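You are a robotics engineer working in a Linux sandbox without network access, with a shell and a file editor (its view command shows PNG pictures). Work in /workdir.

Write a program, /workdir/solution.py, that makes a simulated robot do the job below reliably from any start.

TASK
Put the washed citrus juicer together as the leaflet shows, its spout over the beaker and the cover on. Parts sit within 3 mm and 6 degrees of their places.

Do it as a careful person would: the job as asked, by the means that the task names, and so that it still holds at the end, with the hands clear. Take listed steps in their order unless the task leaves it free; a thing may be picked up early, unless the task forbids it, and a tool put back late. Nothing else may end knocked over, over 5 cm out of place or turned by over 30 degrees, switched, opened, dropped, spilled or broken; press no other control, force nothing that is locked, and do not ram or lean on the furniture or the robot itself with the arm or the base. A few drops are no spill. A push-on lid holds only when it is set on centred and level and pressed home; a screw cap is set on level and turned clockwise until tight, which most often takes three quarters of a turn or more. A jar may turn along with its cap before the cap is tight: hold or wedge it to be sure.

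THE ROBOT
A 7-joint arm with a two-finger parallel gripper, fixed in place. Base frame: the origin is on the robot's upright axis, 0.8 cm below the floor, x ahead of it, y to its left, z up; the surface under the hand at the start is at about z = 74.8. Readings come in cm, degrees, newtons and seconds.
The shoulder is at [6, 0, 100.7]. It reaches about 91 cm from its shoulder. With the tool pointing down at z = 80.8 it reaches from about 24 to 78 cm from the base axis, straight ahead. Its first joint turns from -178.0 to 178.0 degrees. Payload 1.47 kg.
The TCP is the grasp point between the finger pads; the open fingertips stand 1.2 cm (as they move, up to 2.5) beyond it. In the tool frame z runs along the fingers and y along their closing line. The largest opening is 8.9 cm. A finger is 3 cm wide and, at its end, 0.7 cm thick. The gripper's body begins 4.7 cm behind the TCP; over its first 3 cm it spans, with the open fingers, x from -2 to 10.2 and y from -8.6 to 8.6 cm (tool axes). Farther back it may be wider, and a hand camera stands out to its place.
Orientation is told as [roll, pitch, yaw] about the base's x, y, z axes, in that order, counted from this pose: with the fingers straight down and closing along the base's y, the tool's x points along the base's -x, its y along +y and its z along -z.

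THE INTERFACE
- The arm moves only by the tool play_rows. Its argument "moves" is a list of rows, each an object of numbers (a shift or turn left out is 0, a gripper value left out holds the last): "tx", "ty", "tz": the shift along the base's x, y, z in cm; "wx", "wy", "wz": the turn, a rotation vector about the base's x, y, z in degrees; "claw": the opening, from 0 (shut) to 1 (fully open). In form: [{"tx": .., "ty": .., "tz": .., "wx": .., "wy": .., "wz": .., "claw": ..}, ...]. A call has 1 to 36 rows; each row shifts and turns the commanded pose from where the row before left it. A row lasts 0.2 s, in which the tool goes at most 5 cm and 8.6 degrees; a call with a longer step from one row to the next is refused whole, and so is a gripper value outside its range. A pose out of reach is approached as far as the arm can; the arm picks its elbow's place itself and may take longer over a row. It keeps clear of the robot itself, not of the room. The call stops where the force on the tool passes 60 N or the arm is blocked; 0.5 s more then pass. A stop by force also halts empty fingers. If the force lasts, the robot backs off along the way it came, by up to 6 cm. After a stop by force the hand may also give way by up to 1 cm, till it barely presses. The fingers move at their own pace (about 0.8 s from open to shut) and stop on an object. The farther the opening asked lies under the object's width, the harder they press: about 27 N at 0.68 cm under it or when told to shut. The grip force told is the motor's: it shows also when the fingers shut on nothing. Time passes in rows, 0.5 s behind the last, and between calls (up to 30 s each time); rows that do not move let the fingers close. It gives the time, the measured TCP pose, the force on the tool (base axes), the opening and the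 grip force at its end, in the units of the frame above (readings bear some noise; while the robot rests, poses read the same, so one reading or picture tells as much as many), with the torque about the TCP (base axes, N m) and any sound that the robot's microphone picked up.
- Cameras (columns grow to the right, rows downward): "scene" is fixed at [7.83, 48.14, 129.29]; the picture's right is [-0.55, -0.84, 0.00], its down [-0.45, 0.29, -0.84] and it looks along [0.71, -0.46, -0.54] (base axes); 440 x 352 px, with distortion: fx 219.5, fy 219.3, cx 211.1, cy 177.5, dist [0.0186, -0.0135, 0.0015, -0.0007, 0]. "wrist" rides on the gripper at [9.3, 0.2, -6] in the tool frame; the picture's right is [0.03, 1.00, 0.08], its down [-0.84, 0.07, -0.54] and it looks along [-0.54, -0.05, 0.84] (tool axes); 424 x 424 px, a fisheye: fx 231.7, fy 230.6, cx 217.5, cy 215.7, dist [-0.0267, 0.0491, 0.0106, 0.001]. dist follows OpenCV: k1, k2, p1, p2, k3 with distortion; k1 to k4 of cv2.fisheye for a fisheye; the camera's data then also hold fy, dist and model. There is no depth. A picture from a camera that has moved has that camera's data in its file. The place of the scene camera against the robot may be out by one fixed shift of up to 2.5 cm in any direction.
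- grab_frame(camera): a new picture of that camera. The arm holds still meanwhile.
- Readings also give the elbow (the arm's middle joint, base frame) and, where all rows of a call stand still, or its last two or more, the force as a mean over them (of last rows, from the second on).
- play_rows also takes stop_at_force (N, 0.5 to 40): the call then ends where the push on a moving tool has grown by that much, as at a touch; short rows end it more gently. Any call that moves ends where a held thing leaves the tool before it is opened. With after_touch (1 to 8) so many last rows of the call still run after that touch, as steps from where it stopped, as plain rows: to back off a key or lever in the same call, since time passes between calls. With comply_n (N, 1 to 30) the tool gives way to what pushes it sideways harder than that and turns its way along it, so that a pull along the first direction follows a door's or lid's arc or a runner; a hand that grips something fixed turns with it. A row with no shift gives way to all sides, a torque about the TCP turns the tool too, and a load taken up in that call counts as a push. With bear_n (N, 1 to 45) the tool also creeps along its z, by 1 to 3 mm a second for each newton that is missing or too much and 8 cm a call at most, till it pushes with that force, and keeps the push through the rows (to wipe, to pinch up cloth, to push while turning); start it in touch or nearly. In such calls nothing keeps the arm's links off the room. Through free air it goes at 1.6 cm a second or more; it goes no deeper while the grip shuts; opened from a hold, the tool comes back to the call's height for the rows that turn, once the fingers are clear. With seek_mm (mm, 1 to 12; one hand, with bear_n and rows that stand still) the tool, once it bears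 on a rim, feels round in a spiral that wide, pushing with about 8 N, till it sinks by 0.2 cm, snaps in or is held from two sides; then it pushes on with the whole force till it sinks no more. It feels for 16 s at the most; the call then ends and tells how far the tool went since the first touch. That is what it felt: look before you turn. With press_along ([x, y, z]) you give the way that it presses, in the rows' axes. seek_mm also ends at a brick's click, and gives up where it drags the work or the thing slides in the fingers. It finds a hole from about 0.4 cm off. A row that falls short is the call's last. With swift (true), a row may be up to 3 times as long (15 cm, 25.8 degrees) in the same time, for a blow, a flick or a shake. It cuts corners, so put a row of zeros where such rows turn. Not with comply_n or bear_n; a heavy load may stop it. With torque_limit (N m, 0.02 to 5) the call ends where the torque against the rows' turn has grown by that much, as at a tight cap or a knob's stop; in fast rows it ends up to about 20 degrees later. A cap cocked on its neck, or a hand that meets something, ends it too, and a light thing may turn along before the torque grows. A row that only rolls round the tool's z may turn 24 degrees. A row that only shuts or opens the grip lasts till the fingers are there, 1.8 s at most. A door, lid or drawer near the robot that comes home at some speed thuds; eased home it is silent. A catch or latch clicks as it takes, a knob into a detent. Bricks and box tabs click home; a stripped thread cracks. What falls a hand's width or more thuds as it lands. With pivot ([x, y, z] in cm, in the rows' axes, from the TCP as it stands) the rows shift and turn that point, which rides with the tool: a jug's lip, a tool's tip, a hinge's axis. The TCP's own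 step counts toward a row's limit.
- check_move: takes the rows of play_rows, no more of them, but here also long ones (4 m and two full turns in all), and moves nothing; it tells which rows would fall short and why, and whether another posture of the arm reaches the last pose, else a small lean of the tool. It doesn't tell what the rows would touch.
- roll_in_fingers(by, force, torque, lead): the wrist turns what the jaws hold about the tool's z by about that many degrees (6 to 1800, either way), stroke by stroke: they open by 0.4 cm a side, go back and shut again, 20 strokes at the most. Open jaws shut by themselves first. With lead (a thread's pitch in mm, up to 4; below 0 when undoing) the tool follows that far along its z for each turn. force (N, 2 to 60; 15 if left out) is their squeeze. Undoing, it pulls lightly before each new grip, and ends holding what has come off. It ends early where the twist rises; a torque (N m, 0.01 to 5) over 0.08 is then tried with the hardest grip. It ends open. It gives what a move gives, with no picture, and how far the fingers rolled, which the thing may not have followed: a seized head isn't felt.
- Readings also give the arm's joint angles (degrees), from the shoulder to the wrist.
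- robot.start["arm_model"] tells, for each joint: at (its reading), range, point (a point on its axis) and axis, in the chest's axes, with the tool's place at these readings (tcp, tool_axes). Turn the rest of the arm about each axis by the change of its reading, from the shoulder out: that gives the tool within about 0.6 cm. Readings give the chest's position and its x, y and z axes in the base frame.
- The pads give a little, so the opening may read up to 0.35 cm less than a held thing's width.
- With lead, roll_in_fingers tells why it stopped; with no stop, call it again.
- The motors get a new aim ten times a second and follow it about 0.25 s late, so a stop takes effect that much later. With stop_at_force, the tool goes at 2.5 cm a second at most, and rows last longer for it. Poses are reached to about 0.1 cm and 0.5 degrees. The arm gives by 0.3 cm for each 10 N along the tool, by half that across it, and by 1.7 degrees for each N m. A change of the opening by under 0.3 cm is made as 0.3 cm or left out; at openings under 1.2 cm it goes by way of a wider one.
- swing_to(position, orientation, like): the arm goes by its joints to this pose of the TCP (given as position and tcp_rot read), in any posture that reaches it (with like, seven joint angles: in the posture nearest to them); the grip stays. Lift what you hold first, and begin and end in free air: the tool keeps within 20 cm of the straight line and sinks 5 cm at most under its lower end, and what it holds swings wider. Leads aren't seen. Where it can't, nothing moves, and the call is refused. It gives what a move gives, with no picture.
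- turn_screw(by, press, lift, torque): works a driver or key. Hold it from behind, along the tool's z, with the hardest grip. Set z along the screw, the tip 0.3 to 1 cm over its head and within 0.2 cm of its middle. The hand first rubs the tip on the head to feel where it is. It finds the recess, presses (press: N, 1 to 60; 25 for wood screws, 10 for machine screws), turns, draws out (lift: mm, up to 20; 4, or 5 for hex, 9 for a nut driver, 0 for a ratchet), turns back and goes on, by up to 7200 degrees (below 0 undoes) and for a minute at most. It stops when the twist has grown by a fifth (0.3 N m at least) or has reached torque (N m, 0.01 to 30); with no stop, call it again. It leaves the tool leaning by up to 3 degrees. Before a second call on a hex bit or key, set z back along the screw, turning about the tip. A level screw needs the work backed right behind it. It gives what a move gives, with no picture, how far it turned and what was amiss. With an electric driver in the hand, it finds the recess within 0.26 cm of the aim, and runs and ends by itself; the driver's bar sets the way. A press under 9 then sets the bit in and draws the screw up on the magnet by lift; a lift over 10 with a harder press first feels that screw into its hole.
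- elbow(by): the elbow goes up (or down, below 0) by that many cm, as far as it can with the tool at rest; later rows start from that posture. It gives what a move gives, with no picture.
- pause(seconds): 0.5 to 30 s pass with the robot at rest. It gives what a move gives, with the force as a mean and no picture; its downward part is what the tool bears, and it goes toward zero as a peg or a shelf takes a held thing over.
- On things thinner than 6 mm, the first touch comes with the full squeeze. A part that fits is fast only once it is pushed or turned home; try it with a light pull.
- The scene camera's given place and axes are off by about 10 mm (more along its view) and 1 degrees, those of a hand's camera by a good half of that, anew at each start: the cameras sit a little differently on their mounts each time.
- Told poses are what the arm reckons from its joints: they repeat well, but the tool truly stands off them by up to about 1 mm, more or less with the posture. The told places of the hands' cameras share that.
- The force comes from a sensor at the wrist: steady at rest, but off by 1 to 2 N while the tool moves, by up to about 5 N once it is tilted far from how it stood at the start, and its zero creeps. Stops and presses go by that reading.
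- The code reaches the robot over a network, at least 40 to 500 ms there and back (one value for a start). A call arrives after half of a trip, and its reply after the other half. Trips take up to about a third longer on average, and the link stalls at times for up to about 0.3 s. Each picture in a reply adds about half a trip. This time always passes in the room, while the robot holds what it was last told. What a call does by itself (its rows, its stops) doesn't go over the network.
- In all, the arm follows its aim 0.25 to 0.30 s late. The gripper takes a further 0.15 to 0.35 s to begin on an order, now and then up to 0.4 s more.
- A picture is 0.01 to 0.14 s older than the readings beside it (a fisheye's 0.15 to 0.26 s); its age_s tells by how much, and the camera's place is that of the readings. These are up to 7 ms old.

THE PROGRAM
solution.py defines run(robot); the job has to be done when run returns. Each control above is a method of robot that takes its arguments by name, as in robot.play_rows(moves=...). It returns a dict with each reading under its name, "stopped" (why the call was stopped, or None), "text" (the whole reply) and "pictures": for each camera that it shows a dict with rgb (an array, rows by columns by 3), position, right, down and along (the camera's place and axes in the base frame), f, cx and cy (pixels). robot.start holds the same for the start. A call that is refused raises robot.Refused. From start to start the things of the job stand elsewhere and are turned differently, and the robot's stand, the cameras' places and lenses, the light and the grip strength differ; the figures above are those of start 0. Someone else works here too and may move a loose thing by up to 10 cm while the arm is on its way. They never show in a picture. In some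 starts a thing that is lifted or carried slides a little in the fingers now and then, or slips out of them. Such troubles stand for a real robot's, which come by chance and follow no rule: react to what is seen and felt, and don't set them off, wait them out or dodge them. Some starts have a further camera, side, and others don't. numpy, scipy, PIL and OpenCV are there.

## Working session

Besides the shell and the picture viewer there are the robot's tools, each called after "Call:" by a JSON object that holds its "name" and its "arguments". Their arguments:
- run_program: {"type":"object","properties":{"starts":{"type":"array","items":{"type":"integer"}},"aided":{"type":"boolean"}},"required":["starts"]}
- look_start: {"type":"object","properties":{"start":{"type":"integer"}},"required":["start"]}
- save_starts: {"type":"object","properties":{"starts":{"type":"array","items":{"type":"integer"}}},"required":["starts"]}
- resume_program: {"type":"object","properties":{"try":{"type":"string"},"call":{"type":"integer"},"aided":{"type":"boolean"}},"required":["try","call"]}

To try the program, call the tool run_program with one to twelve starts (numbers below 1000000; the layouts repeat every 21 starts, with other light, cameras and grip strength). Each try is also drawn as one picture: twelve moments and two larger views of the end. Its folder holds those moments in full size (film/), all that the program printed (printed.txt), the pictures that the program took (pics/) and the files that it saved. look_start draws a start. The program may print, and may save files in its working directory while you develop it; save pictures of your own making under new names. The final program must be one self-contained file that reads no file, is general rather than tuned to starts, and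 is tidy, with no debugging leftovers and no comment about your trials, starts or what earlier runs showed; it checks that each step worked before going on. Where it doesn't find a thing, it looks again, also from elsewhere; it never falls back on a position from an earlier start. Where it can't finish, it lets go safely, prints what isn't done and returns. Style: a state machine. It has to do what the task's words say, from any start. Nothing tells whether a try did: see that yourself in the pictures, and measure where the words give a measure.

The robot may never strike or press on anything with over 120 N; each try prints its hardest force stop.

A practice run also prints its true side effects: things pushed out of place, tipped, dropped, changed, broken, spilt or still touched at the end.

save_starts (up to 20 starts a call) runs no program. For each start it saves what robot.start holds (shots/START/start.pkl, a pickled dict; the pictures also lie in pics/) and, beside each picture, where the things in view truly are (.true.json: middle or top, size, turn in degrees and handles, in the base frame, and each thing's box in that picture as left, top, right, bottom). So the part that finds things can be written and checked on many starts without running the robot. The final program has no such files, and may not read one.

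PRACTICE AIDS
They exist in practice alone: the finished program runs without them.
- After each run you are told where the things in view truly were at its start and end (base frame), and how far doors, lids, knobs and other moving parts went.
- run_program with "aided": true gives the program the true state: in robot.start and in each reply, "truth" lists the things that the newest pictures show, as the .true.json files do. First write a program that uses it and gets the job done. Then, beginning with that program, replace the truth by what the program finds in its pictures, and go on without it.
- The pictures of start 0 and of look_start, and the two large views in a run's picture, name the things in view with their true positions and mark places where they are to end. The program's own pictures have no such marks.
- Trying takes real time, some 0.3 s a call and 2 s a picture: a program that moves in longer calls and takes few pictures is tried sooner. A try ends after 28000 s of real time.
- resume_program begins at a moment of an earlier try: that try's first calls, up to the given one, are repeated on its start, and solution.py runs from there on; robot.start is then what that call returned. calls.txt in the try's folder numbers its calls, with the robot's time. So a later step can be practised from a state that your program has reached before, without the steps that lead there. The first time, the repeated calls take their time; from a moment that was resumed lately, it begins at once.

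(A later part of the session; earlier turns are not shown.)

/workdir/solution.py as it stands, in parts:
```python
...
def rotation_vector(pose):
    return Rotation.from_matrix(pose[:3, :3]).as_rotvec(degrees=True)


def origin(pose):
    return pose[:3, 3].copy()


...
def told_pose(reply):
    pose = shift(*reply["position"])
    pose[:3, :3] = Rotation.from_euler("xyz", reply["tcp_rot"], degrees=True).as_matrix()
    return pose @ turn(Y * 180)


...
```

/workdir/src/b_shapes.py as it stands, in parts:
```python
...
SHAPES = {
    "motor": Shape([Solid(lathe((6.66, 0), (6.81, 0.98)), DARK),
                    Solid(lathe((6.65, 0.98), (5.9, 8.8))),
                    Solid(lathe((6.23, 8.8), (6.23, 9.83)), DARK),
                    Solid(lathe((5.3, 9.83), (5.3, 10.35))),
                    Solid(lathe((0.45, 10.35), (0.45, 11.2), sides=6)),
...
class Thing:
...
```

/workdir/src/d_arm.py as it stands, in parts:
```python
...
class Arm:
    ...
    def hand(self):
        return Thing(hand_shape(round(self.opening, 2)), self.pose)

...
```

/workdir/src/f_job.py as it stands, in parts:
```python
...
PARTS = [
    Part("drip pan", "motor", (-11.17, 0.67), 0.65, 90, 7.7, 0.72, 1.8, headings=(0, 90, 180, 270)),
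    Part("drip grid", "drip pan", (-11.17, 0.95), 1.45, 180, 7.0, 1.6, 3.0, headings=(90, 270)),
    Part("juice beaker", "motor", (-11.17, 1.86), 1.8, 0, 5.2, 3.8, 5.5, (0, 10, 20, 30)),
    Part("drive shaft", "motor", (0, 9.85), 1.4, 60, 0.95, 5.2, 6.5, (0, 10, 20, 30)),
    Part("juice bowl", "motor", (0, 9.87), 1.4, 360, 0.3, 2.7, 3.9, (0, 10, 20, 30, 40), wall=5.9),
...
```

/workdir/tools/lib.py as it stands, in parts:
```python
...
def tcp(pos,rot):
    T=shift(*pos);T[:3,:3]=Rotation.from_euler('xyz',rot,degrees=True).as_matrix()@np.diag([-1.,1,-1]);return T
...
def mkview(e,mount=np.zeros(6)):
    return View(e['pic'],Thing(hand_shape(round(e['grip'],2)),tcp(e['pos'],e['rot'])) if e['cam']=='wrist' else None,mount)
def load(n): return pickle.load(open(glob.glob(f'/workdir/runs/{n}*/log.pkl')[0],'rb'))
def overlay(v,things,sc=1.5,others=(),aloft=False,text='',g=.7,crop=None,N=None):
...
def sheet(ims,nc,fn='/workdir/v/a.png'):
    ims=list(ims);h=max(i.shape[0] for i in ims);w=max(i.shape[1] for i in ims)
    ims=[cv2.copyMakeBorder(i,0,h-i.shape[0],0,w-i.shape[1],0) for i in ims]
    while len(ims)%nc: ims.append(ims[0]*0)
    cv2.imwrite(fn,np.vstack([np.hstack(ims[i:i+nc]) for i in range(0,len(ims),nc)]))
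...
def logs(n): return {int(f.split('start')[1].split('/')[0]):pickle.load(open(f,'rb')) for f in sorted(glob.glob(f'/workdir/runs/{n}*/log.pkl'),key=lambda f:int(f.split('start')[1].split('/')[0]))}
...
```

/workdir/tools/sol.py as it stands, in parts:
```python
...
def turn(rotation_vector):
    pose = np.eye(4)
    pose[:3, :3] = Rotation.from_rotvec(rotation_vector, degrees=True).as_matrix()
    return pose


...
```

```bash
cd /workdir; for s in 1 2 4; do echo == $s; grep -E '^(calib|search)' runs/014_start$s/trace.txt | grep -E 'calib|grid' | cut -c1-170; done; sed -n '/STATE approach/,/STATE find_part/p' runs/014_start1/trace.txt | cut -c1-200;  sed -n '/STATE fit_in drip pan/,$p' runs/014_start2/trace.txt | grep -v '^  ' | cut -c1-200
```

```text
== 1
calibrate [-0.1   0.53  0.54 -0.05 -0.03  0.02] [0.94, 0.92, 0.92] | err [0.08 0.06 0.1 ] tool [-0.1  -0.03] yaw 0.5 tilt 0/0
calibrate [-0.12  0.54  0.55 -0.02  0.03  0.17] 9 1.0015540124683016 | err [0.09 0.06 0.09] tool [ 0.09 -0.09] yaw 0.3 tilt 0/0
search drip grid [0.28 0.85 0.95 0.95] | err [0.03 0.09 0.02] tool [-0.   -0.09] yaw 0.3 tilt 0/0
search drip grid [0.22 0.22 0.26 0.35] | err [ 34.84 -68.8    0.07] tool [53.58 44.22] yaw 84.9 tilt 0/0
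== 2
calibrate [ 0.33  0.13 -0.17 -0.32  0.01 -0.54] [0.93, 0.93, 0.94] | err [-0.01 -0.    0.18] tool [0.01 0.01] yaw -0.3 tilt 0/0
calibrate [ 0.34  0.14 -0.17 -0.3   0.11 -0.47] 8 1.0446958463807303 | err [-0.01 -0.01  0.05] tool [0.02 0.01] yaw -0.4 tilt 0/0
search drip grid [0.96 0.12 0.76 0.25] | err [-0.06  0.05 -0.04] tool [-0.09 -0.01] yaw -0.1 tilt 0/0
search drip grid [0.33 0.32 0.32 0.25] | err [ 23.54 -58.37  -0.05] tool [44.21 35.14] yaw 64.3 tilt 0/0
== 4
calibrate [-0.26 -0.05 -0.21 -0.22  0.14  0.46] [0.93, 0.93, 0.94] | err [0.11 0.01 0.09] tool [-0.06 -0.09] yaw -0.2 tilt 0/0
calibrate [-0.27 -0.04 -0.21 -0.19  0.31  0.5 ] 8 0.9941137417763827 | err [ 0.11  0.01 -0.02] tool [ 0.07 -0.06] yaw -0.2 tilt 0/0
search drip grid [0.21 0.18 0.17 0.46] | err [ -0.91 -28.42  -0.16] tool [ 9.17 26.26] yaw -1.9 tilt 0/0
search drip grid [0.2  0.18 0.27 0.27] | err [ 37.12 -65.13  -0.01] tool [51.48 43.97] yaw -23.0 tilt 0/0
STATE approach drip pan
plan 4.8 tilt 0
      #28 swing t62 [48.14, 19.04, 90.03] [0.0, -0.1, -45.6] F [-0.1, 0.1, -0.1] w 8.89 0.1 q [19, 3, 5, 125, 0, 52, -110]  
      #30 pic 11
confirm drip pan 0.85 [-0.08 -0.03  0.  ] | err [-0.    0.    0.13] tool [0. 0.] yaw 0.6 tilt 0/0
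      #31 play_ t65 [48.17, 18.99, 90.05] [0.0, -0.1, -45.7] F [-0.1, 0.1, 0.1] w 8.89 0.1 q [19, 3, 5, 125, 0, 52, -110]  
STATE take drip pan
      #32 play_ t71 [48.11, 19.03, 78.0] [0.0, -0.1, -45.7] F [0.1, 0.1, 0.2] w 8.89 0.0 q [23, 17, 1, 130, -1, 33, -109]  
      #34 pic 12
confirm drip pan 0.79 [-0.03  0.03  0.  ] | err [-0.03  0.04  0.13] tool [0.05 0.  ] yaw 0.5 tilt 0/0
      #35 play_ t75 [48.12, 19.05, 76.03] [0.0, -0.1, -45.2] F [0.0, 0.1, 0.5] w 8.89 0.0 q [23, 20, 1, 130, -1, 30, -110]  
      #37 pic 13
confirm drip pan 0.71 [-0.01  0.03  0.  ] | err [-0.04  0.07  0.13] tool [0.08 0.02] yaw 0.5 tilt 0/0
      #38 play_ t78 [48.0, 18.99, 76.05] [0.0, 0.4, -45.7] F [0.0, 0.1, 0.6] w 8.89 0.0 q [23, 20, 2, 130, 0, 30, -110]  
      #39 play_ t81 [48.01, 19.0, 76.08] [0.0, 0.3, -45.7] F [0.1, 0.2, 0.2] w 7.72 19.2 q [23, 20, 2, 130, 0, 30, -110]  
      #41 pic 14
load 0.76 0.75 [ 0.02 -0.02 -0.01] [-0.   -0.67  0.  ] | err [-0.    0.01  0.13] tool [0.01 0.01] yaw 0.5 tilt 0/0
STATE carry drip pan
      #42 play_ t85 [48.01, 19.04, 89.97] [0.0, 0.3, -45.7] F [-0.1, 0.0, -0.3] w 7.72 18.9 q [22, 3, 3, 125, 0, 52, -110]  
      #44 pic 15
load 0.73 0.77 [ 0.03 -0.04 -0.04] [-0.   -0.49  0.  ] | err [-0.02  0.06  0.1 ] tool [0.06 0.03] yaw 0.5 tilt 0/0
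      #45 swing t94 [50.04, -3.82, 90.06] [0.1, 0.3, 14.4] F [0.1, 0.2, -0.2] w 7.72 20.3 q [8, 0, -13, 129, 0, 52, 161]  
      #47 pic 16
load 0.12 0.69 [ 0.03 -0.01  0.34] [ 0.   -0.08  0.  ] | err [ 0.02 -0.01  0.5 ] tool [-0.01 -0.01] yaw 0.6 tilt 0/0
confirm motor 0.87 [ 0.   -0.03  0.  ] | err [0.09 0.03 0.09] tool [-0.09  0.01] yaw 0.2 tilt 0/0
      #48 play_ t102 [50.01, -3.93, 77.87] [0.1, 0.3, 13.9] F [0.0, 0.0, 0.0] w 6.83 0.1 q [7, 15, -12, 134, 6, 32, 157] stopped in row 25: the held thing left the tool; the commanded pose is 
TROUBLE the hand was stopped on its way down
STATE recover drip pan
      #50 pic 17
      #51 play_ t105 [50.01, -3.93, 77.86] [0.1, 0.3, 13.9] F [-0.1, -0.1, -0.1] w 8.85 0.2 q [7, 15, -12, 134, 6, 32, 157]  
      #52 play_ t107 [49.97, -3.94, 90.01] [0.1, 0.3, 14.0] F [-0.2, 0.0, 0.0] w 8.85 0.1 q [8, 0, -13, 129, 0, 52, 161]  
      #53 play_ t108 [49.97, -3.94, 89.99] [0.1, 0.3, 13.9] F [0.0, 0.1, 0.1] w 8.85 0.1 q [8, 0, -13, 129, 0, 52, 161]  
STATE find_part drip pan
STATE fit_in drip pan
load 0.29 0.76 [-0.07  0.02 -0.18] [-0.   -0.12 -0.  ] | err [-0.07  0.    0.01] tool [-0.06  0.01] yaw -0.5 tilt 0/0
gap 0.02 (0, 0, 0) 0 | err [-0.11 -0.02 -0.03] tool [-0.11  0.04] yaw -0.6 tilt 0/0
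STATE let_go drip pan
placed drip pan 0.0 | err [-0.1  -0.02 -0.03] tool [-0.1   0.04] yaw -0.6 tilt 0/0
STATE approach drip grid
plan 5.4 tilt 0
confirm drip grid 0.94 [-0.02  0.01  0.  ] | err [-0.08  0.06 -0.04] tool [-0.1   0.04] yaw -0.1 tilt 0/0
STATE take drip grid
confirm drip grid 0.93 [-0.02  0.02  0.  ] | err [-0.1   0.09 -0.04] tool [-0.13  0.04] yaw -0.1 tilt 0/0
confirm drip grid 0.92 [-0.01  0.03  0.  ] | err [-0.11  0.11 -0.04] tool [-0.15  0.04] yaw -0.1 tilt 0/0
load 0.91 0.95 [ 0.07  0.   -0.08] [-0.   -0.24  0.  ] | err [-0.13  0.11 -0.04] tool [-0.16  0.05] yaw -0.1 tilt 0/0
STATE carry drip grid
load 0.67 0.75 [ 0.11  0.02 -0.1 ] [-0.   -0.26  0.  ] | err [-0.07  0.15 -0.06] tool [-0.17 -0.02] yaw -0.1 tilt 0/0
load 0.57 0.73 [ 0.18 -0.01 -0.12] [-0.    0.06 -0.  ] | err [-0.18 -0.06 -0.04] tool [-0.16  0.1 ] yaw 0.1 tilt 0/0
confirm drip pan 0.0 [0. 0. 0.] | err [-0.1  -0.02 -0.03] tool [-0.1   0.04] yaw -0.6 tilt 0/0
STATE fit_in drip grid
load 0.54 0.79 [ 0.19 -0.02 -0.11] [ 0.   -0.45 -0.  ] | err [-0.17  0.04 -0.06] tool [-0.18  0.01] yaw 0.5 tilt 0/0
gap 1.44 (0, 0, 0) 0 | err [-0.19  0.03 -0.02] tool [-0.19  0.02] yaw 0.4 tilt 0/1
gap 1.33 [0.   0.17 0.  ] 0 | err [-0.15 -0.07  0.07] tool [-0.13  0.11] yaw 0.4 tilt 0/2
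gap 1.53 [-0.   -0.17  0.  ] 0 | err [-0.15 -0.04 -0.03] tool [-0.14  0.07] yaw 0.4 tilt 0/1
gap 1.51 [0.17 0.   0.  ] 0 | err [-0.16 -0.01 -0.05] tool [-0.16  0.05] yaw 0.1 tilt 0/1
gap 1.49 [-0.17  0.    0.  ] 0 | err [-0.21  0.    0.03] tool [-0.2   0.05] yaw 0.1 tilt 0/1
gap 1.31 [0.18 0.18 0.  ] 0 | err [-0.19 -0.03  0.05] tool [-0.18  0.07] yaw -0.4 tilt 0/2
gap 1.48 [-0.18  0.18  0.  ] 0 | err [-0.14  0.03  0.02] tool [-0.14  0.  ] yaw 0.1 tilt 1/1
gap 1.56 [-0.18 -0.18  0.  ] 0 | err [-0.22 -0.05  0.  ] tool [-0.2   0.11] yaw -0.5 tilt 0/2
gap 1.47 [ 0.18 -0.18  0.  ] 0 | err [-0.15  0.01 -0.09] tool [-0.15  0.03] yaw 0.1 tilt 0/1
TROUBLE the drip grid does not go home
calls 98 pics 26 cpu 17.86081992
```

```bash
cd /workdir && cat > tools/sh.py <<'E'
"""sh.py RUN_start N ncols idx[:name[:raw]] ..."""
from lib import *
ims=[];L=None;N=int(sys.argv[1]);nc=int(sys.argv[2])
for a in sys.argv[3:]:
    if '_' in a and a[0].isdigit() and ':' not in a: r,s=a.split('_');L=pickle.load(open(f'/workdir/runs/{r}_start{s}/log.pkl','rb'));continue
    p=a.split(':');e=L[int(p[0])];v=mkview(e,e.get('mount',np.zeros(6)));T=known(e)
    c=[t for n,t in T.items() if len(p)>1 and p[1] and p[1] in n]
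    ims.append(overlay(v,[] if len(p)>2 else (c or list(T.values())),N/424,list(T.values()),True,p[0]+' '+e['tag'],g=float(p[2]) if len(p)>2 and p[2] else .7,crop=c[0] if c else None,N=N))
sheet(ims,nc)
E
cat >> tools/lib.py <<'E'
def known(e):
    T={n:Thing(SHAPES[n],*a) for n,a in e.get('things',{}).items()}
    if T:
        for k,n,p in e.get('est',[]):
            if k!='search':T[n]=Thing(SHAPES[n],p,T['motor'].scale)
        if e['load'] is not None:
            n=[p.name for p in PARTS if p.name not in e['seated']][0];T[n]=Thing(SHAPES[n],tcp(e['pos'],e['rot'])@e['load'],T['motor'].scale)
    return T
E
sed -n '/STATE fit_in drip pan/,$p' runs/014_start2/trace.txt | grep -E 'pic|STATE' | tr '\n' ' '; tail -30 runs/014_start2/trace.txt | grep play | cut -c1-120| head -8; python tools/sh.py 550 3 014_2 17::.5 18:pan:.4 21:grid:.7 25::.5 25:grid:.5 014_4 7::.8
```

```text
STATE fit_in drip pan       #50 pic 17 STATE let_go drip pan       #57 pic 18 STATE approach drip grid       #60 pic 19 STATE take drip grid       #64 pic 20       #67 pic 21       #71 pic 22 STATE carry drip grid       #74 pic 23       #77 pic 24 STATE fit_in drip grid       #80 pic 25 calls 98 pics 26 cpu 17.86081992       #81 play_ t142 [70.11, -9.71, 80.85] [0.0, 0.2, 165.4] F [0.3, 0.3, -0.6] w 7.28 19.4 q [-9, 44, 0, 79, 0, 56, 6] 
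      #82 play_ t144 [70.13, -9.69, 80.43] [-0.2, 0.4, 165.4] F [-0.6, 0.3, 0.8] w 7.28 19.1 q [-9, 45, 0, 79, 0, 56, 6]
      #83 play_ t145 [69.92, -9.54, 80.83] [0.4, -0.1, 165.4] F [0.2, 0.1, -0.9] w 7.28 19.1 q [-8, 44, 0, 79, -1, 57, 7
      #84 play_ t147 [69.91, -9.56, 80.32] [0.4, -0.1, 165.4] F [0.3, -0.1, -0.6] w 7.28 19.4 q [-8, 45, 0, 79, -1, 56, 
      #85 play_ t148 [70.33, -9.65, 80.94] [-0.1, -0.2, 165.4] F [0.3, 0.1, -0.9] w 7.28 18.6 q [-9, 45, 0, 77, 0, 58, 6
      #86 play_ t150 [70.38, -9.65, 80.52] [-0.1, 0.2, 165.4] F [0.0, 0.2, 0.6] w 7.28 18.8 q [-9, 45, 0, 78, 0, 56, 6] 
      #87 play_ t152 [70.11, -9.42, 80.85] [-0.1, 0.2, 165.4] F [0.1, -0.1, -0.9] w 7.28 19.2 q [-9, 44, 0, 79, 0, 56, 6
      #88 play_ t154 [70.18, -9.51, 80.5] [0.1, 0.1, 165.1] F [0.9, 0.2, 0.7] w 7.28 19.0 q [-8, 45, 0, 79, 0, 56, 7] st
```

View /workdir/v/a.png

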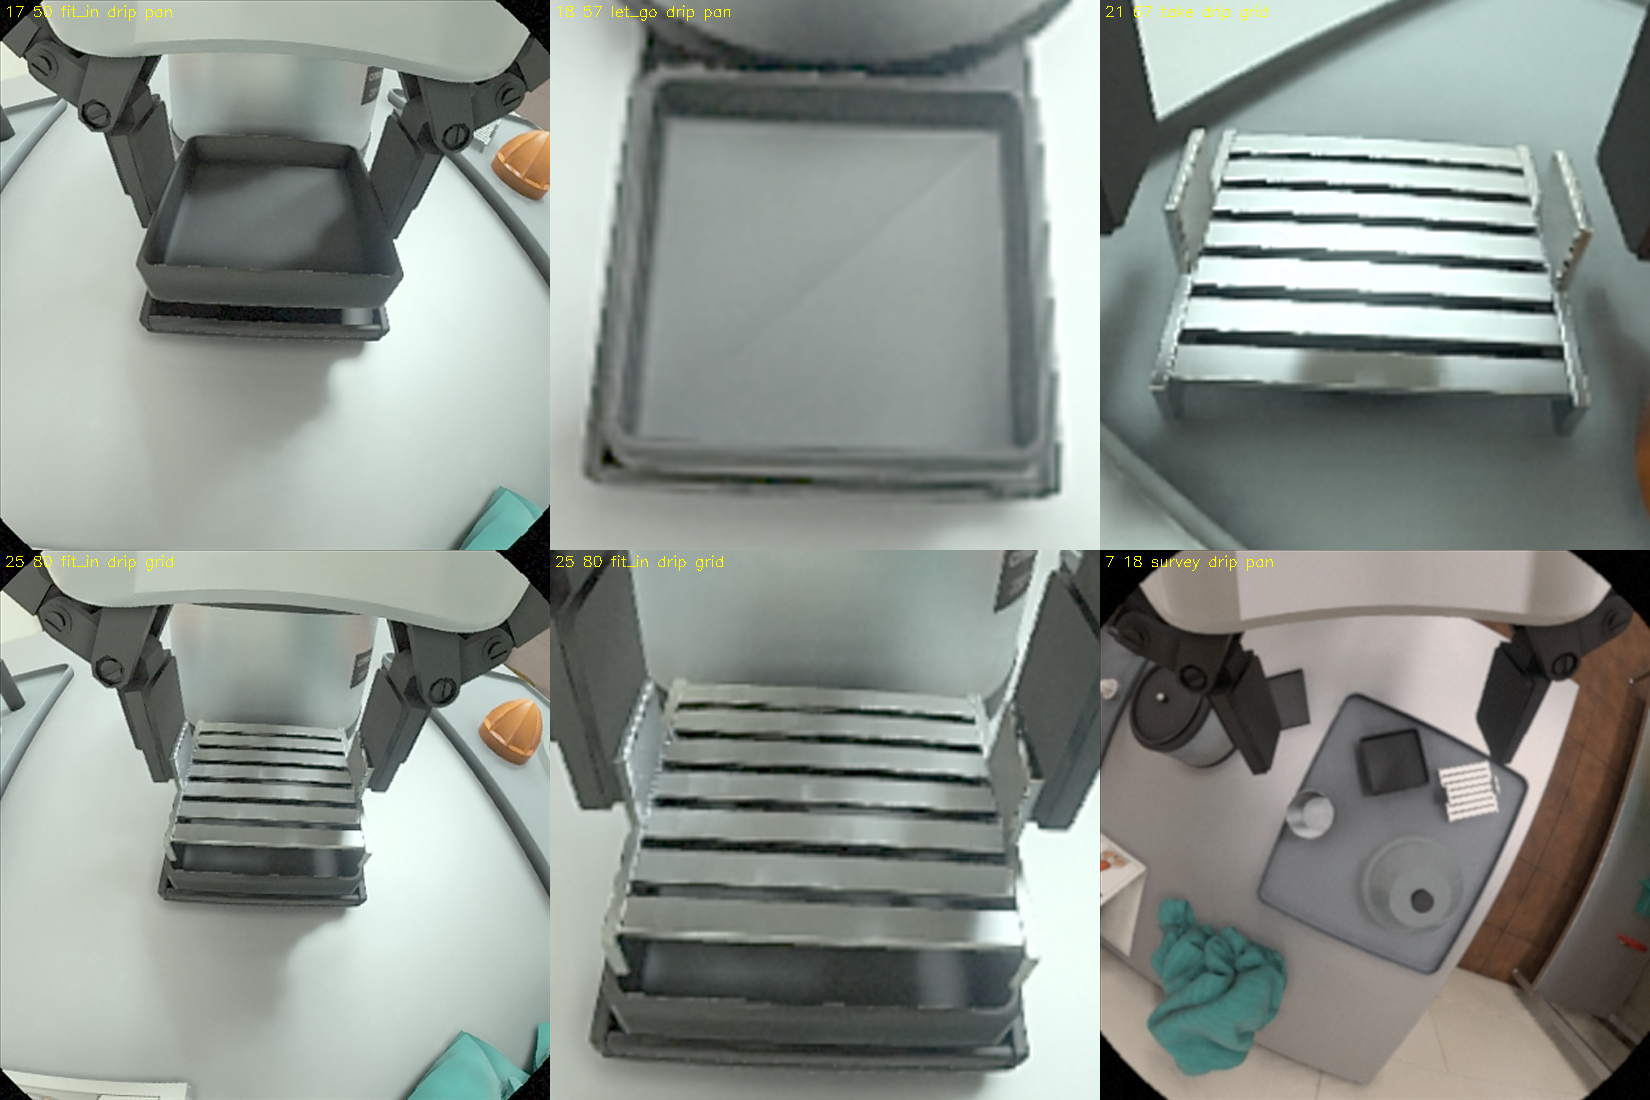

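```bash
cd /workdir && sed -n 78,84p runs/014_start2/calls.txt | cut -c1-150; cat > tools/e3.py <<'E'
np.set_printoptions(suppress=True,precision=2,linewidth=200)
def run(robot):
    r=robot.pause(seconds=.5);P0=told_pose(r);cmd=np.zeros(6)
    def rel(r):
        P=told_pose(r);return np.r_[origin(P)-origin(P0),rotation_vector(P@inv(P0))]
    def go(d,n=1,**k):
        nonlocal cmd
        d=np.r_[d,np.zeros(6)][:6];cmd=cmd+d
        r=robot.play_rows(moves=[dict(zip(("tx","ty","tz","wx","wy","wz"),(d/n).tolist()))]*n,**k);a=rel(r)
        b=rel(robot.pause(seconds=.5))
        print('cmd',cmd,'err',b-cmd,'late',a-b);return b
    go([0,0,1]);go([0,0,0]);go([0,0,0])
    for i in range(5):go([.05,0,0])
    for i in range(5):go([-.05,0,0])
    for i in range(4):go([0,.05,0])
    for i in range(4):go([0,-.05,0])
    for i in range(2):go([0,0,-.5]);go([0,0,.5])
    for i in range(2):go([0,0,-.5],3,stop_at_force=4);go([0,0,.5],3,stop_at_force=4)
    go([0,0,-1.2],3)
    r=robot.play_rows(moves=[dict(tz=-.1)]*20,stop_at_force=3);print(rel(r),r['text'])
    r=robot.play_rows(moves=[dict(tz=0)]*3,bear_n=6,seek_mm=4);print(rel(r),r['text'])
    r=robot.grab_frame(camera='wrist');print([t for t in r['truth'] if 'drip' in t['name']])
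E
cat src/[a-d]_*.py tools/e3.py > solution.py
```

```text
78 138.9 s play_rows
79 140.0 s pause
80 140.2 s grab_frame
81 141.6 s play_rows
82 143.5 s play_rows
83 144.8 s play_rows
84 146.7 s play_rows
```

Call:
{"name": "resume_program", "arguments": {"try": "014_start2", "call": 79, "aided": true}}

```text
start 2: the program ran to its end; ended at 228 s after 64 calls; force stops 0; side effects: juicer grid is still touched; picture: runs/015_start2/film.png
truly, at the start (base frame, cm): juicer motor middle [63.1, -7.8, 80.4], turned 76.0 degrees; drip pan middle [57.9, 28.0, 75.8], turned 118.0 degrees; drip grid middle [56.4, 14.6, 76.3], turned 32.0 degrees; juice beaker middle [63.2, -31.6, 78.0], turned 125.0 degrees; drive shaft middle [50.6, -30.7, 78.4], turned -61.0 degrees; juice bowl middle [65.4, -44.7, 77.5], turned 60.0 degrees; pulp strainer middle [50.2, -46.3, 75.8], turned -172.0 degrees; small reamer middle [55.4, -32.7, 76.7], turned 127.0 degrees; large reamer middle [65.3, 14.9, 77.5], turned -58.0 degrees; dust cover middle [71.8, 24.5, 79.1], turned -137.0 degrees
truly, at the end (base frame, cm): juicer motor middle [63.1, -7.8, 80.4], turned 76.0 degrees; drip pan middle [70.1, -9.5, 76.2], turned 166.0 degrees; drip grid middle [70.1, -9.5, 77.0], turned 76.0 degrees; juice beaker middle [63.2, -31.6, 78.0], turned 125.0 degrees; drive shaft middle [50.6, -30.7, 78.4], turned -61.0 degrees; juice bowl middle [65.4, -44.7, 77.5], turned 60.0 degrees; pulp strainer middle [50.2, -46.3, 75.8], turned -172.0 degrees; small reamer middle [55.4, -32.7, 76.7], turned 127.0 degrees; large reamer middle [65.3, 14.9, 77.5], turned -58.0 degrees; dust cover middle [71.8, 24.5, 79.1], turned -137.0 degrees; teal t-shirt middle [92.7,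 5.7, 78.9], its own corners (two of the hem, then the upper outer ends) [[83.2, 5.8, 75.0], [94.0, 7.5, 74.7], [83.3, -6.2, 75.7], [86.5, 12.4, 74.6]], the middle of its top edge [103.4, 1.3, 74.9], 12% lying open; parts tray middle [65.8, 21.5, 75.2], turned -94.0 degrees; citrus juicer leaflet middle [88.2, -37.1, 87.8], turned -96.0 degrees; parts tray middle [59.1, -40.5, 75.2], turned -95.0 degrees
-0.1 ]
cmd [0. 0. 1. 0. 0. 0.] err [-0.04 -0.03  0.02 -0.   -0.    0.  ] late [0. 0. 0. 0. 0. 0.]
cmd [0.  0.  0.5 0.  0.  0. ] err [-0.   -0.01 -0.02 -0.   -0.    0.  ] late [0.02 0.   0.03 0.   0.   0.  ]
cmd [0. 0. 1. 0. 0. 0.] err [-0.01 -0.01  0.02 -0.   -0.    0.  ] late [-0.02  0.01 -0.02  0.03  0.1  -0.  ]
cmd [0.  0.  0.5 0.  0.  0. ] err [ 0.03 -0.05  0.04 -0.   -0.    0.  ] late [ 0.   -0.01 -0.01  0.    0.    0.  ]
cmd [0. 0. 1. 0. 0. 0.] err [-0.   -0.01  0.01 -0.   -0.    0.  ] late [-0.01  0.    0.01 -0.   -0.   -0.1 ]
cmd [0.  0.  0.5 0.  0.  0. ] err [ 0.04 -0.04 -0.02 -0.   -0.    0.  ] late [-0.01  0.   -0.03  0.    0.    0.  ]
cmd [0. 0. 1. 0. 0. 0.] err [ 0.02 -0.02 -0.04 -0.   -0.    0.  ] late [0.   0.   0.02 0.   0.   0.  ]
cmd [0.  0.  0.5 0.  0.  0. ] err [ 0.04 -0.03  0.02 -0.   -0.   -0.1 ] late [0.   0.   0.03 0.   0.   0.1 ]
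cmd [0. 0. 1. 0. 0. 0.] err [ 0.01 -0.04  0.01 -0.   -0.    0.  ] late [0.   0.   0.03 0.   0.   0.  ]
cmd [ 0.   0.  -0.2  0.   0.   0. ] err [-0.04 -0.03 -0.01 -0.   -0.    0.  ] late [-0.01  0.   -0.03  0.03  0.1  -0.  ]
[ 0.01 -0.02 -2.11 -0.   -0.    0.  ] time: 210.5
position: [70.15, -9.59, 79.08]
tcp_rot: [0.0, 0.2, 165.5]
contact_force: [0.3, 0.0, 0.4]
torque: [-0.04, 0.04, 0.0]
grip_width: 7.28
gripper_force: 19.0
joint angles: [-8.7, 46.1, 0.2, 79.3, -0.3, 54.5, 6.2]
elbow: [30.49, -3.7, 117.2]
joints allow a turn about the tool's z of: [190.0, -200.0]
chest position: [0.0, -0.01, 100.69]
chest axes: [[1.0, 0.0, 0.0], [0.0, 1.0, 0.0], [0.0, 0.0, 1.0]]
stopped in row 20: the force on the tool changed by as much as was asked; the commanded pose now lies on the row's line, as far along as the tool got
[-0.23  0.1  -2.29 -0.15 -0.99  0.8 ] time: 227.8
position: [69.91, -9.47, 78.9]
tcp_rot: [-0.1, 1.2, 166.3]
contact_force: [-1.2, -2.9, 5.5]
mean force: [-0.26, -0.37, 5.14]
torque: [0.1, -0.06, -0.05]
grip_width: 7.28
gripper_force: 19.2
joint angles: [-8.6, 45.1, 0.3, 81.7, -0.2, 52.1, 5.4]
elbow: [30.19, -3.6, 117.71]
joints allow a turn about the tool's z of: [190.0, -200.0]
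the tool went since the first touch: [-0.22, 0.12, -0.16]
chest position: [-0.02, -0.01, 100.69]
chest axes: [[1.0, 0.0, 0.0002], [0.0, 1.0, 0.0], [-0.0002, 0.0, 1.0]]
[{'name': 'drip pan', 'centre': [70.1, -9.5, 76.2], 'size': [8.1, 8.1, 1.8], 'yaw': 166.0, 'tilt': 0, 'foot_top_z': [75.3, 77.1]}, {'name': 'drip grid', 'centre': [70.1, -9.5, 77.0], 'size': [7.3, 7.3, 2.8], 'yaw': 76.0, 'tilt': 0, 'foot_top_z': [75.7, 78.4]}]
```

```bash
cd /workdir && head -22 runs/015_start2/printed.txt | cut -c1-90; cat > tools/t2.py <<'E'
from lib import *
L=logs('014')[2]
M=[inv(mkview(e).hand.pose)@mkview(e).told for e in L if e['cam']=='wrist']
print(np.std([np.r_[origin(m),rotation_vector(m@inv(M[0]))] for m in M],0).round(3).tolist())
print({k:v for k,v in L[5]['pic'].items() if k!='rgb'})
for e in L[11:]:
    v=mkview(e);P=v.told@inv(M[0]);print(e['tag'],e['pos'],e['rot'],origin(P),Rotation.from_matrix((P@turn(Y*180))[:3,:3]).as_euler('xyz',degrees=True))
E
python tools/t2.py
```

```text
cmd [0. 0. 1. 0. 0. 0.] err [-0.06 -0.01 -0.01 -0.   -0.    0.  ] late [-0.03  0.01 -0.03 
cmd [0. 0. 1. 0. 0. 0.] err [-0.06  0.   -0.01 -0.   -0.    0.  ] late [0. 0. 0. 0. 0. 0.]
cmd [0. 0. 1. 0. 0. 0.] err [-0.06  0.   -0.01 -0.   -0.    0.  ] late [0. 0. 0. 0. 0. 0.]
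cmd [0.05 0.   1.   0.   0.   0.  ] err [ 0.01 -0.01  0.01 -0.   -0.    0.  ] late [ 0.01 
cmd [0.1 0.  1.  0.  0.  0. ] err [-0.04 -0.01  0.   -0.   -0.    0.  ] late [ 0.   0.   0
cmd [0.15 0.   1.   0.   0.   0.  ] err [ 0.03 -0.02  0.01 -0.   -0.    0.  ] late [0.01 0
cmd [0.2 0.  1.  0.  0.  0. ] err [-0.02 -0.02  0.   -0.   -0.    0.  ] late [0. 0. 0. 0. 
cmd [0.25 0.   1.   0.   0.   0.  ] err [ 0.01 -0.01 -0.02 -0.   -0.   -0.1 ] late [ 0.   
cmd [0.2 0.  1.  0.  0.  0. ] err [-0.04  0.    0.04 -0.   -0.   -0.1 ] late [-0.01  0.   
cmd [0.15 0.   1.   0.   0.   0.  ] err [ 0.01  0.    0.04 -0.   -0.   -0.1 ] late [0.  0.
cmd [0.1 0.  1.  0.  0.  0. ] err [-0.04  0.01 -0.01 -0.   -0.    0.  ] late [-0.03  0.01 
cmd [0.05 0.   1.   0.   0.   0.  ] err [-0.    0.01 -0.01 -0.   -0.   -0.1 ] late [0.  0.
cmd [0. 0. 1. 0. 0. 0.] err [-0.06  0.01 -0.02 -0.   -0.    0.  ] late [-0.01  0.01 -0.04 
cmd [0.   0.05 1.   0.   0.   0.  ] err [-0.06 -0.03 -0.02 -0.   -0.    0.  ] late [0. 0. 
cmd [0.  0.1 1.  0.  0.  0. ] err [-0.07 -0.03  0.02 -0.   -0.    0.  ] late [0.   0.03 0.
cmd [0.   0.15 1.   0.   0.   0.  ] err [-0.07 -0.08  0.02 -0.   -0.    0.  ] late [0. 0. 
cmd [0.  0.2 1.  0.  0.  0. ] err [-0.05 -0.01 -0.02 -0.   -0.    0.  ] late [ 0.01  0.01 
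cmd [0.   0.15 1.   0.   0.   0.  ] err [-0.05  0.04 -0.03 -0.   -0.    0.  ] late [0. 0. 
cmd [0.  0.1 1.  0.  0.  0. ] err [-0.05 -0.    0.04 -0.   -0.    0.  ] late [ 0.   -0.01 
cmd [0.   0.05 1.   0.   0.   0.  ] err [-0.04 -0.08  0.02 -0.   -0.    0.  ] late [ 0.   
cmd [0. 0. 1. 0. 0. 0.] err [-0.04 -0.03  0.02 -0.   -0.    0.  ] late [0. 0. 0. 0. 0. 0.]
cmd [0.  0.  0.5 0.  0.  0. ] err [-0.   -0.01 -0.02 -0.   -0.    0.  ] late [0.02 0.   0.
[0.017, 0.015, 0.014, 0.063, 0.079, 0.038]
{'position': array([ 61.7 ,   7.16, 108.01]), 'right': array([-0.94,  0.34, -0.06]), 'down': array([0.25, 0.78, 0.57]), 'along': array([ 0.24,  0.52, -0.82]), 'f': 226.9, 'cx': 215.7, 'cy': 208.0, 'fy': 225.9, 'dist': array([0.01, 0.03, 0.01, 0.  ]), 'model': 'fisheye', 'age_s': 0.191}
30 approach drip pan [57.9, 27.97, 91.74] [0.0, 0.1, 118.3] [57.92 27.98 91.73] [ -0.13   0.02 118.25]
34 take drip pan [57.93, 28.09, 79.16] [0.0, 0.1, 118.3] [57.95 28.08 79.16] [ -0.14  -0.01 118.28]
37 take drip pan [58.0, 28.01, 77.23] [0.0, 0.1, 118.3] [58.   28.   77.25] [ -0.15  -0.   118.26]
41 take drip pan [57.92, 28.02, 77.16] [-0.2, -0.4, 118.6] [57.89 28.02 77.14] [ -0.33  -0.46 118.54]
44 carry drip pan [57.9, 28.02, 91.73] [-0.2, -0.4, 118.5] [57.88 28.02 91.72] [ -0.32  -0.45 118.51]
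47 carry drip pan [70.04, -9.54, 91.79] [0.1, -0.4, 165.6] [70.05 -9.51 91.75] [ -0.09  -0.38 165.59]
50 fit_in drip pan [70.02, -9.61, 78.86] [-0.4, -0.5, 165.7] [70.02 -9.62 78.87] [ -0.6   -0.47 165.61]
57 let_go drip pan [69.98, -9.61, 91.74] [-0.2, -0.4, 165.6] [69.99 -9.59 91.74] [ -0.4   -0.43 165.51]
60 approach drip grid [56.33, 14.61, 91.77] [0.1, 0.1, 121.9] [56.32 14.62 91.76] [ -0.07   0.02 121.88]
64 take drip grid [56.37, 14.68, 80.22] [0.1, 0.1, 122.0] [56.36 14.69 80.22] [ -0.07   0.   121.9 ]
67 take drip grid [56.3, 14.67, 78.31] [-0.2, -0.4, 122.0] [56.29 14.7  78.3 ] [ -0.33  -0.43 121.91]
71 take drip grid [56.3, 14.68, 78.31] [0.1, 0.1, 121.9] [56.27 14.71 78.3 ] [ -0.06  -0.02 121.89]
74 carry drip grid [56.26, 14.72, 92.69] [0.1, 0.1, 121.9] [56.25 14.7  92.69] [ -0.05   0.02 121.87]
77 carry drip grid [70.17, -9.65, 92.71] [0.3, 0.0, 165.1] [70.16 -9.65 92.68] [  0.08   0.06 165.08]
80 fit_in drip grid [70.16, -9.57, 81.19] [0.0, 0.2, 165.5] [70.16 -9.56 81.2 ] [ -0.22   0.2  165.42]
```

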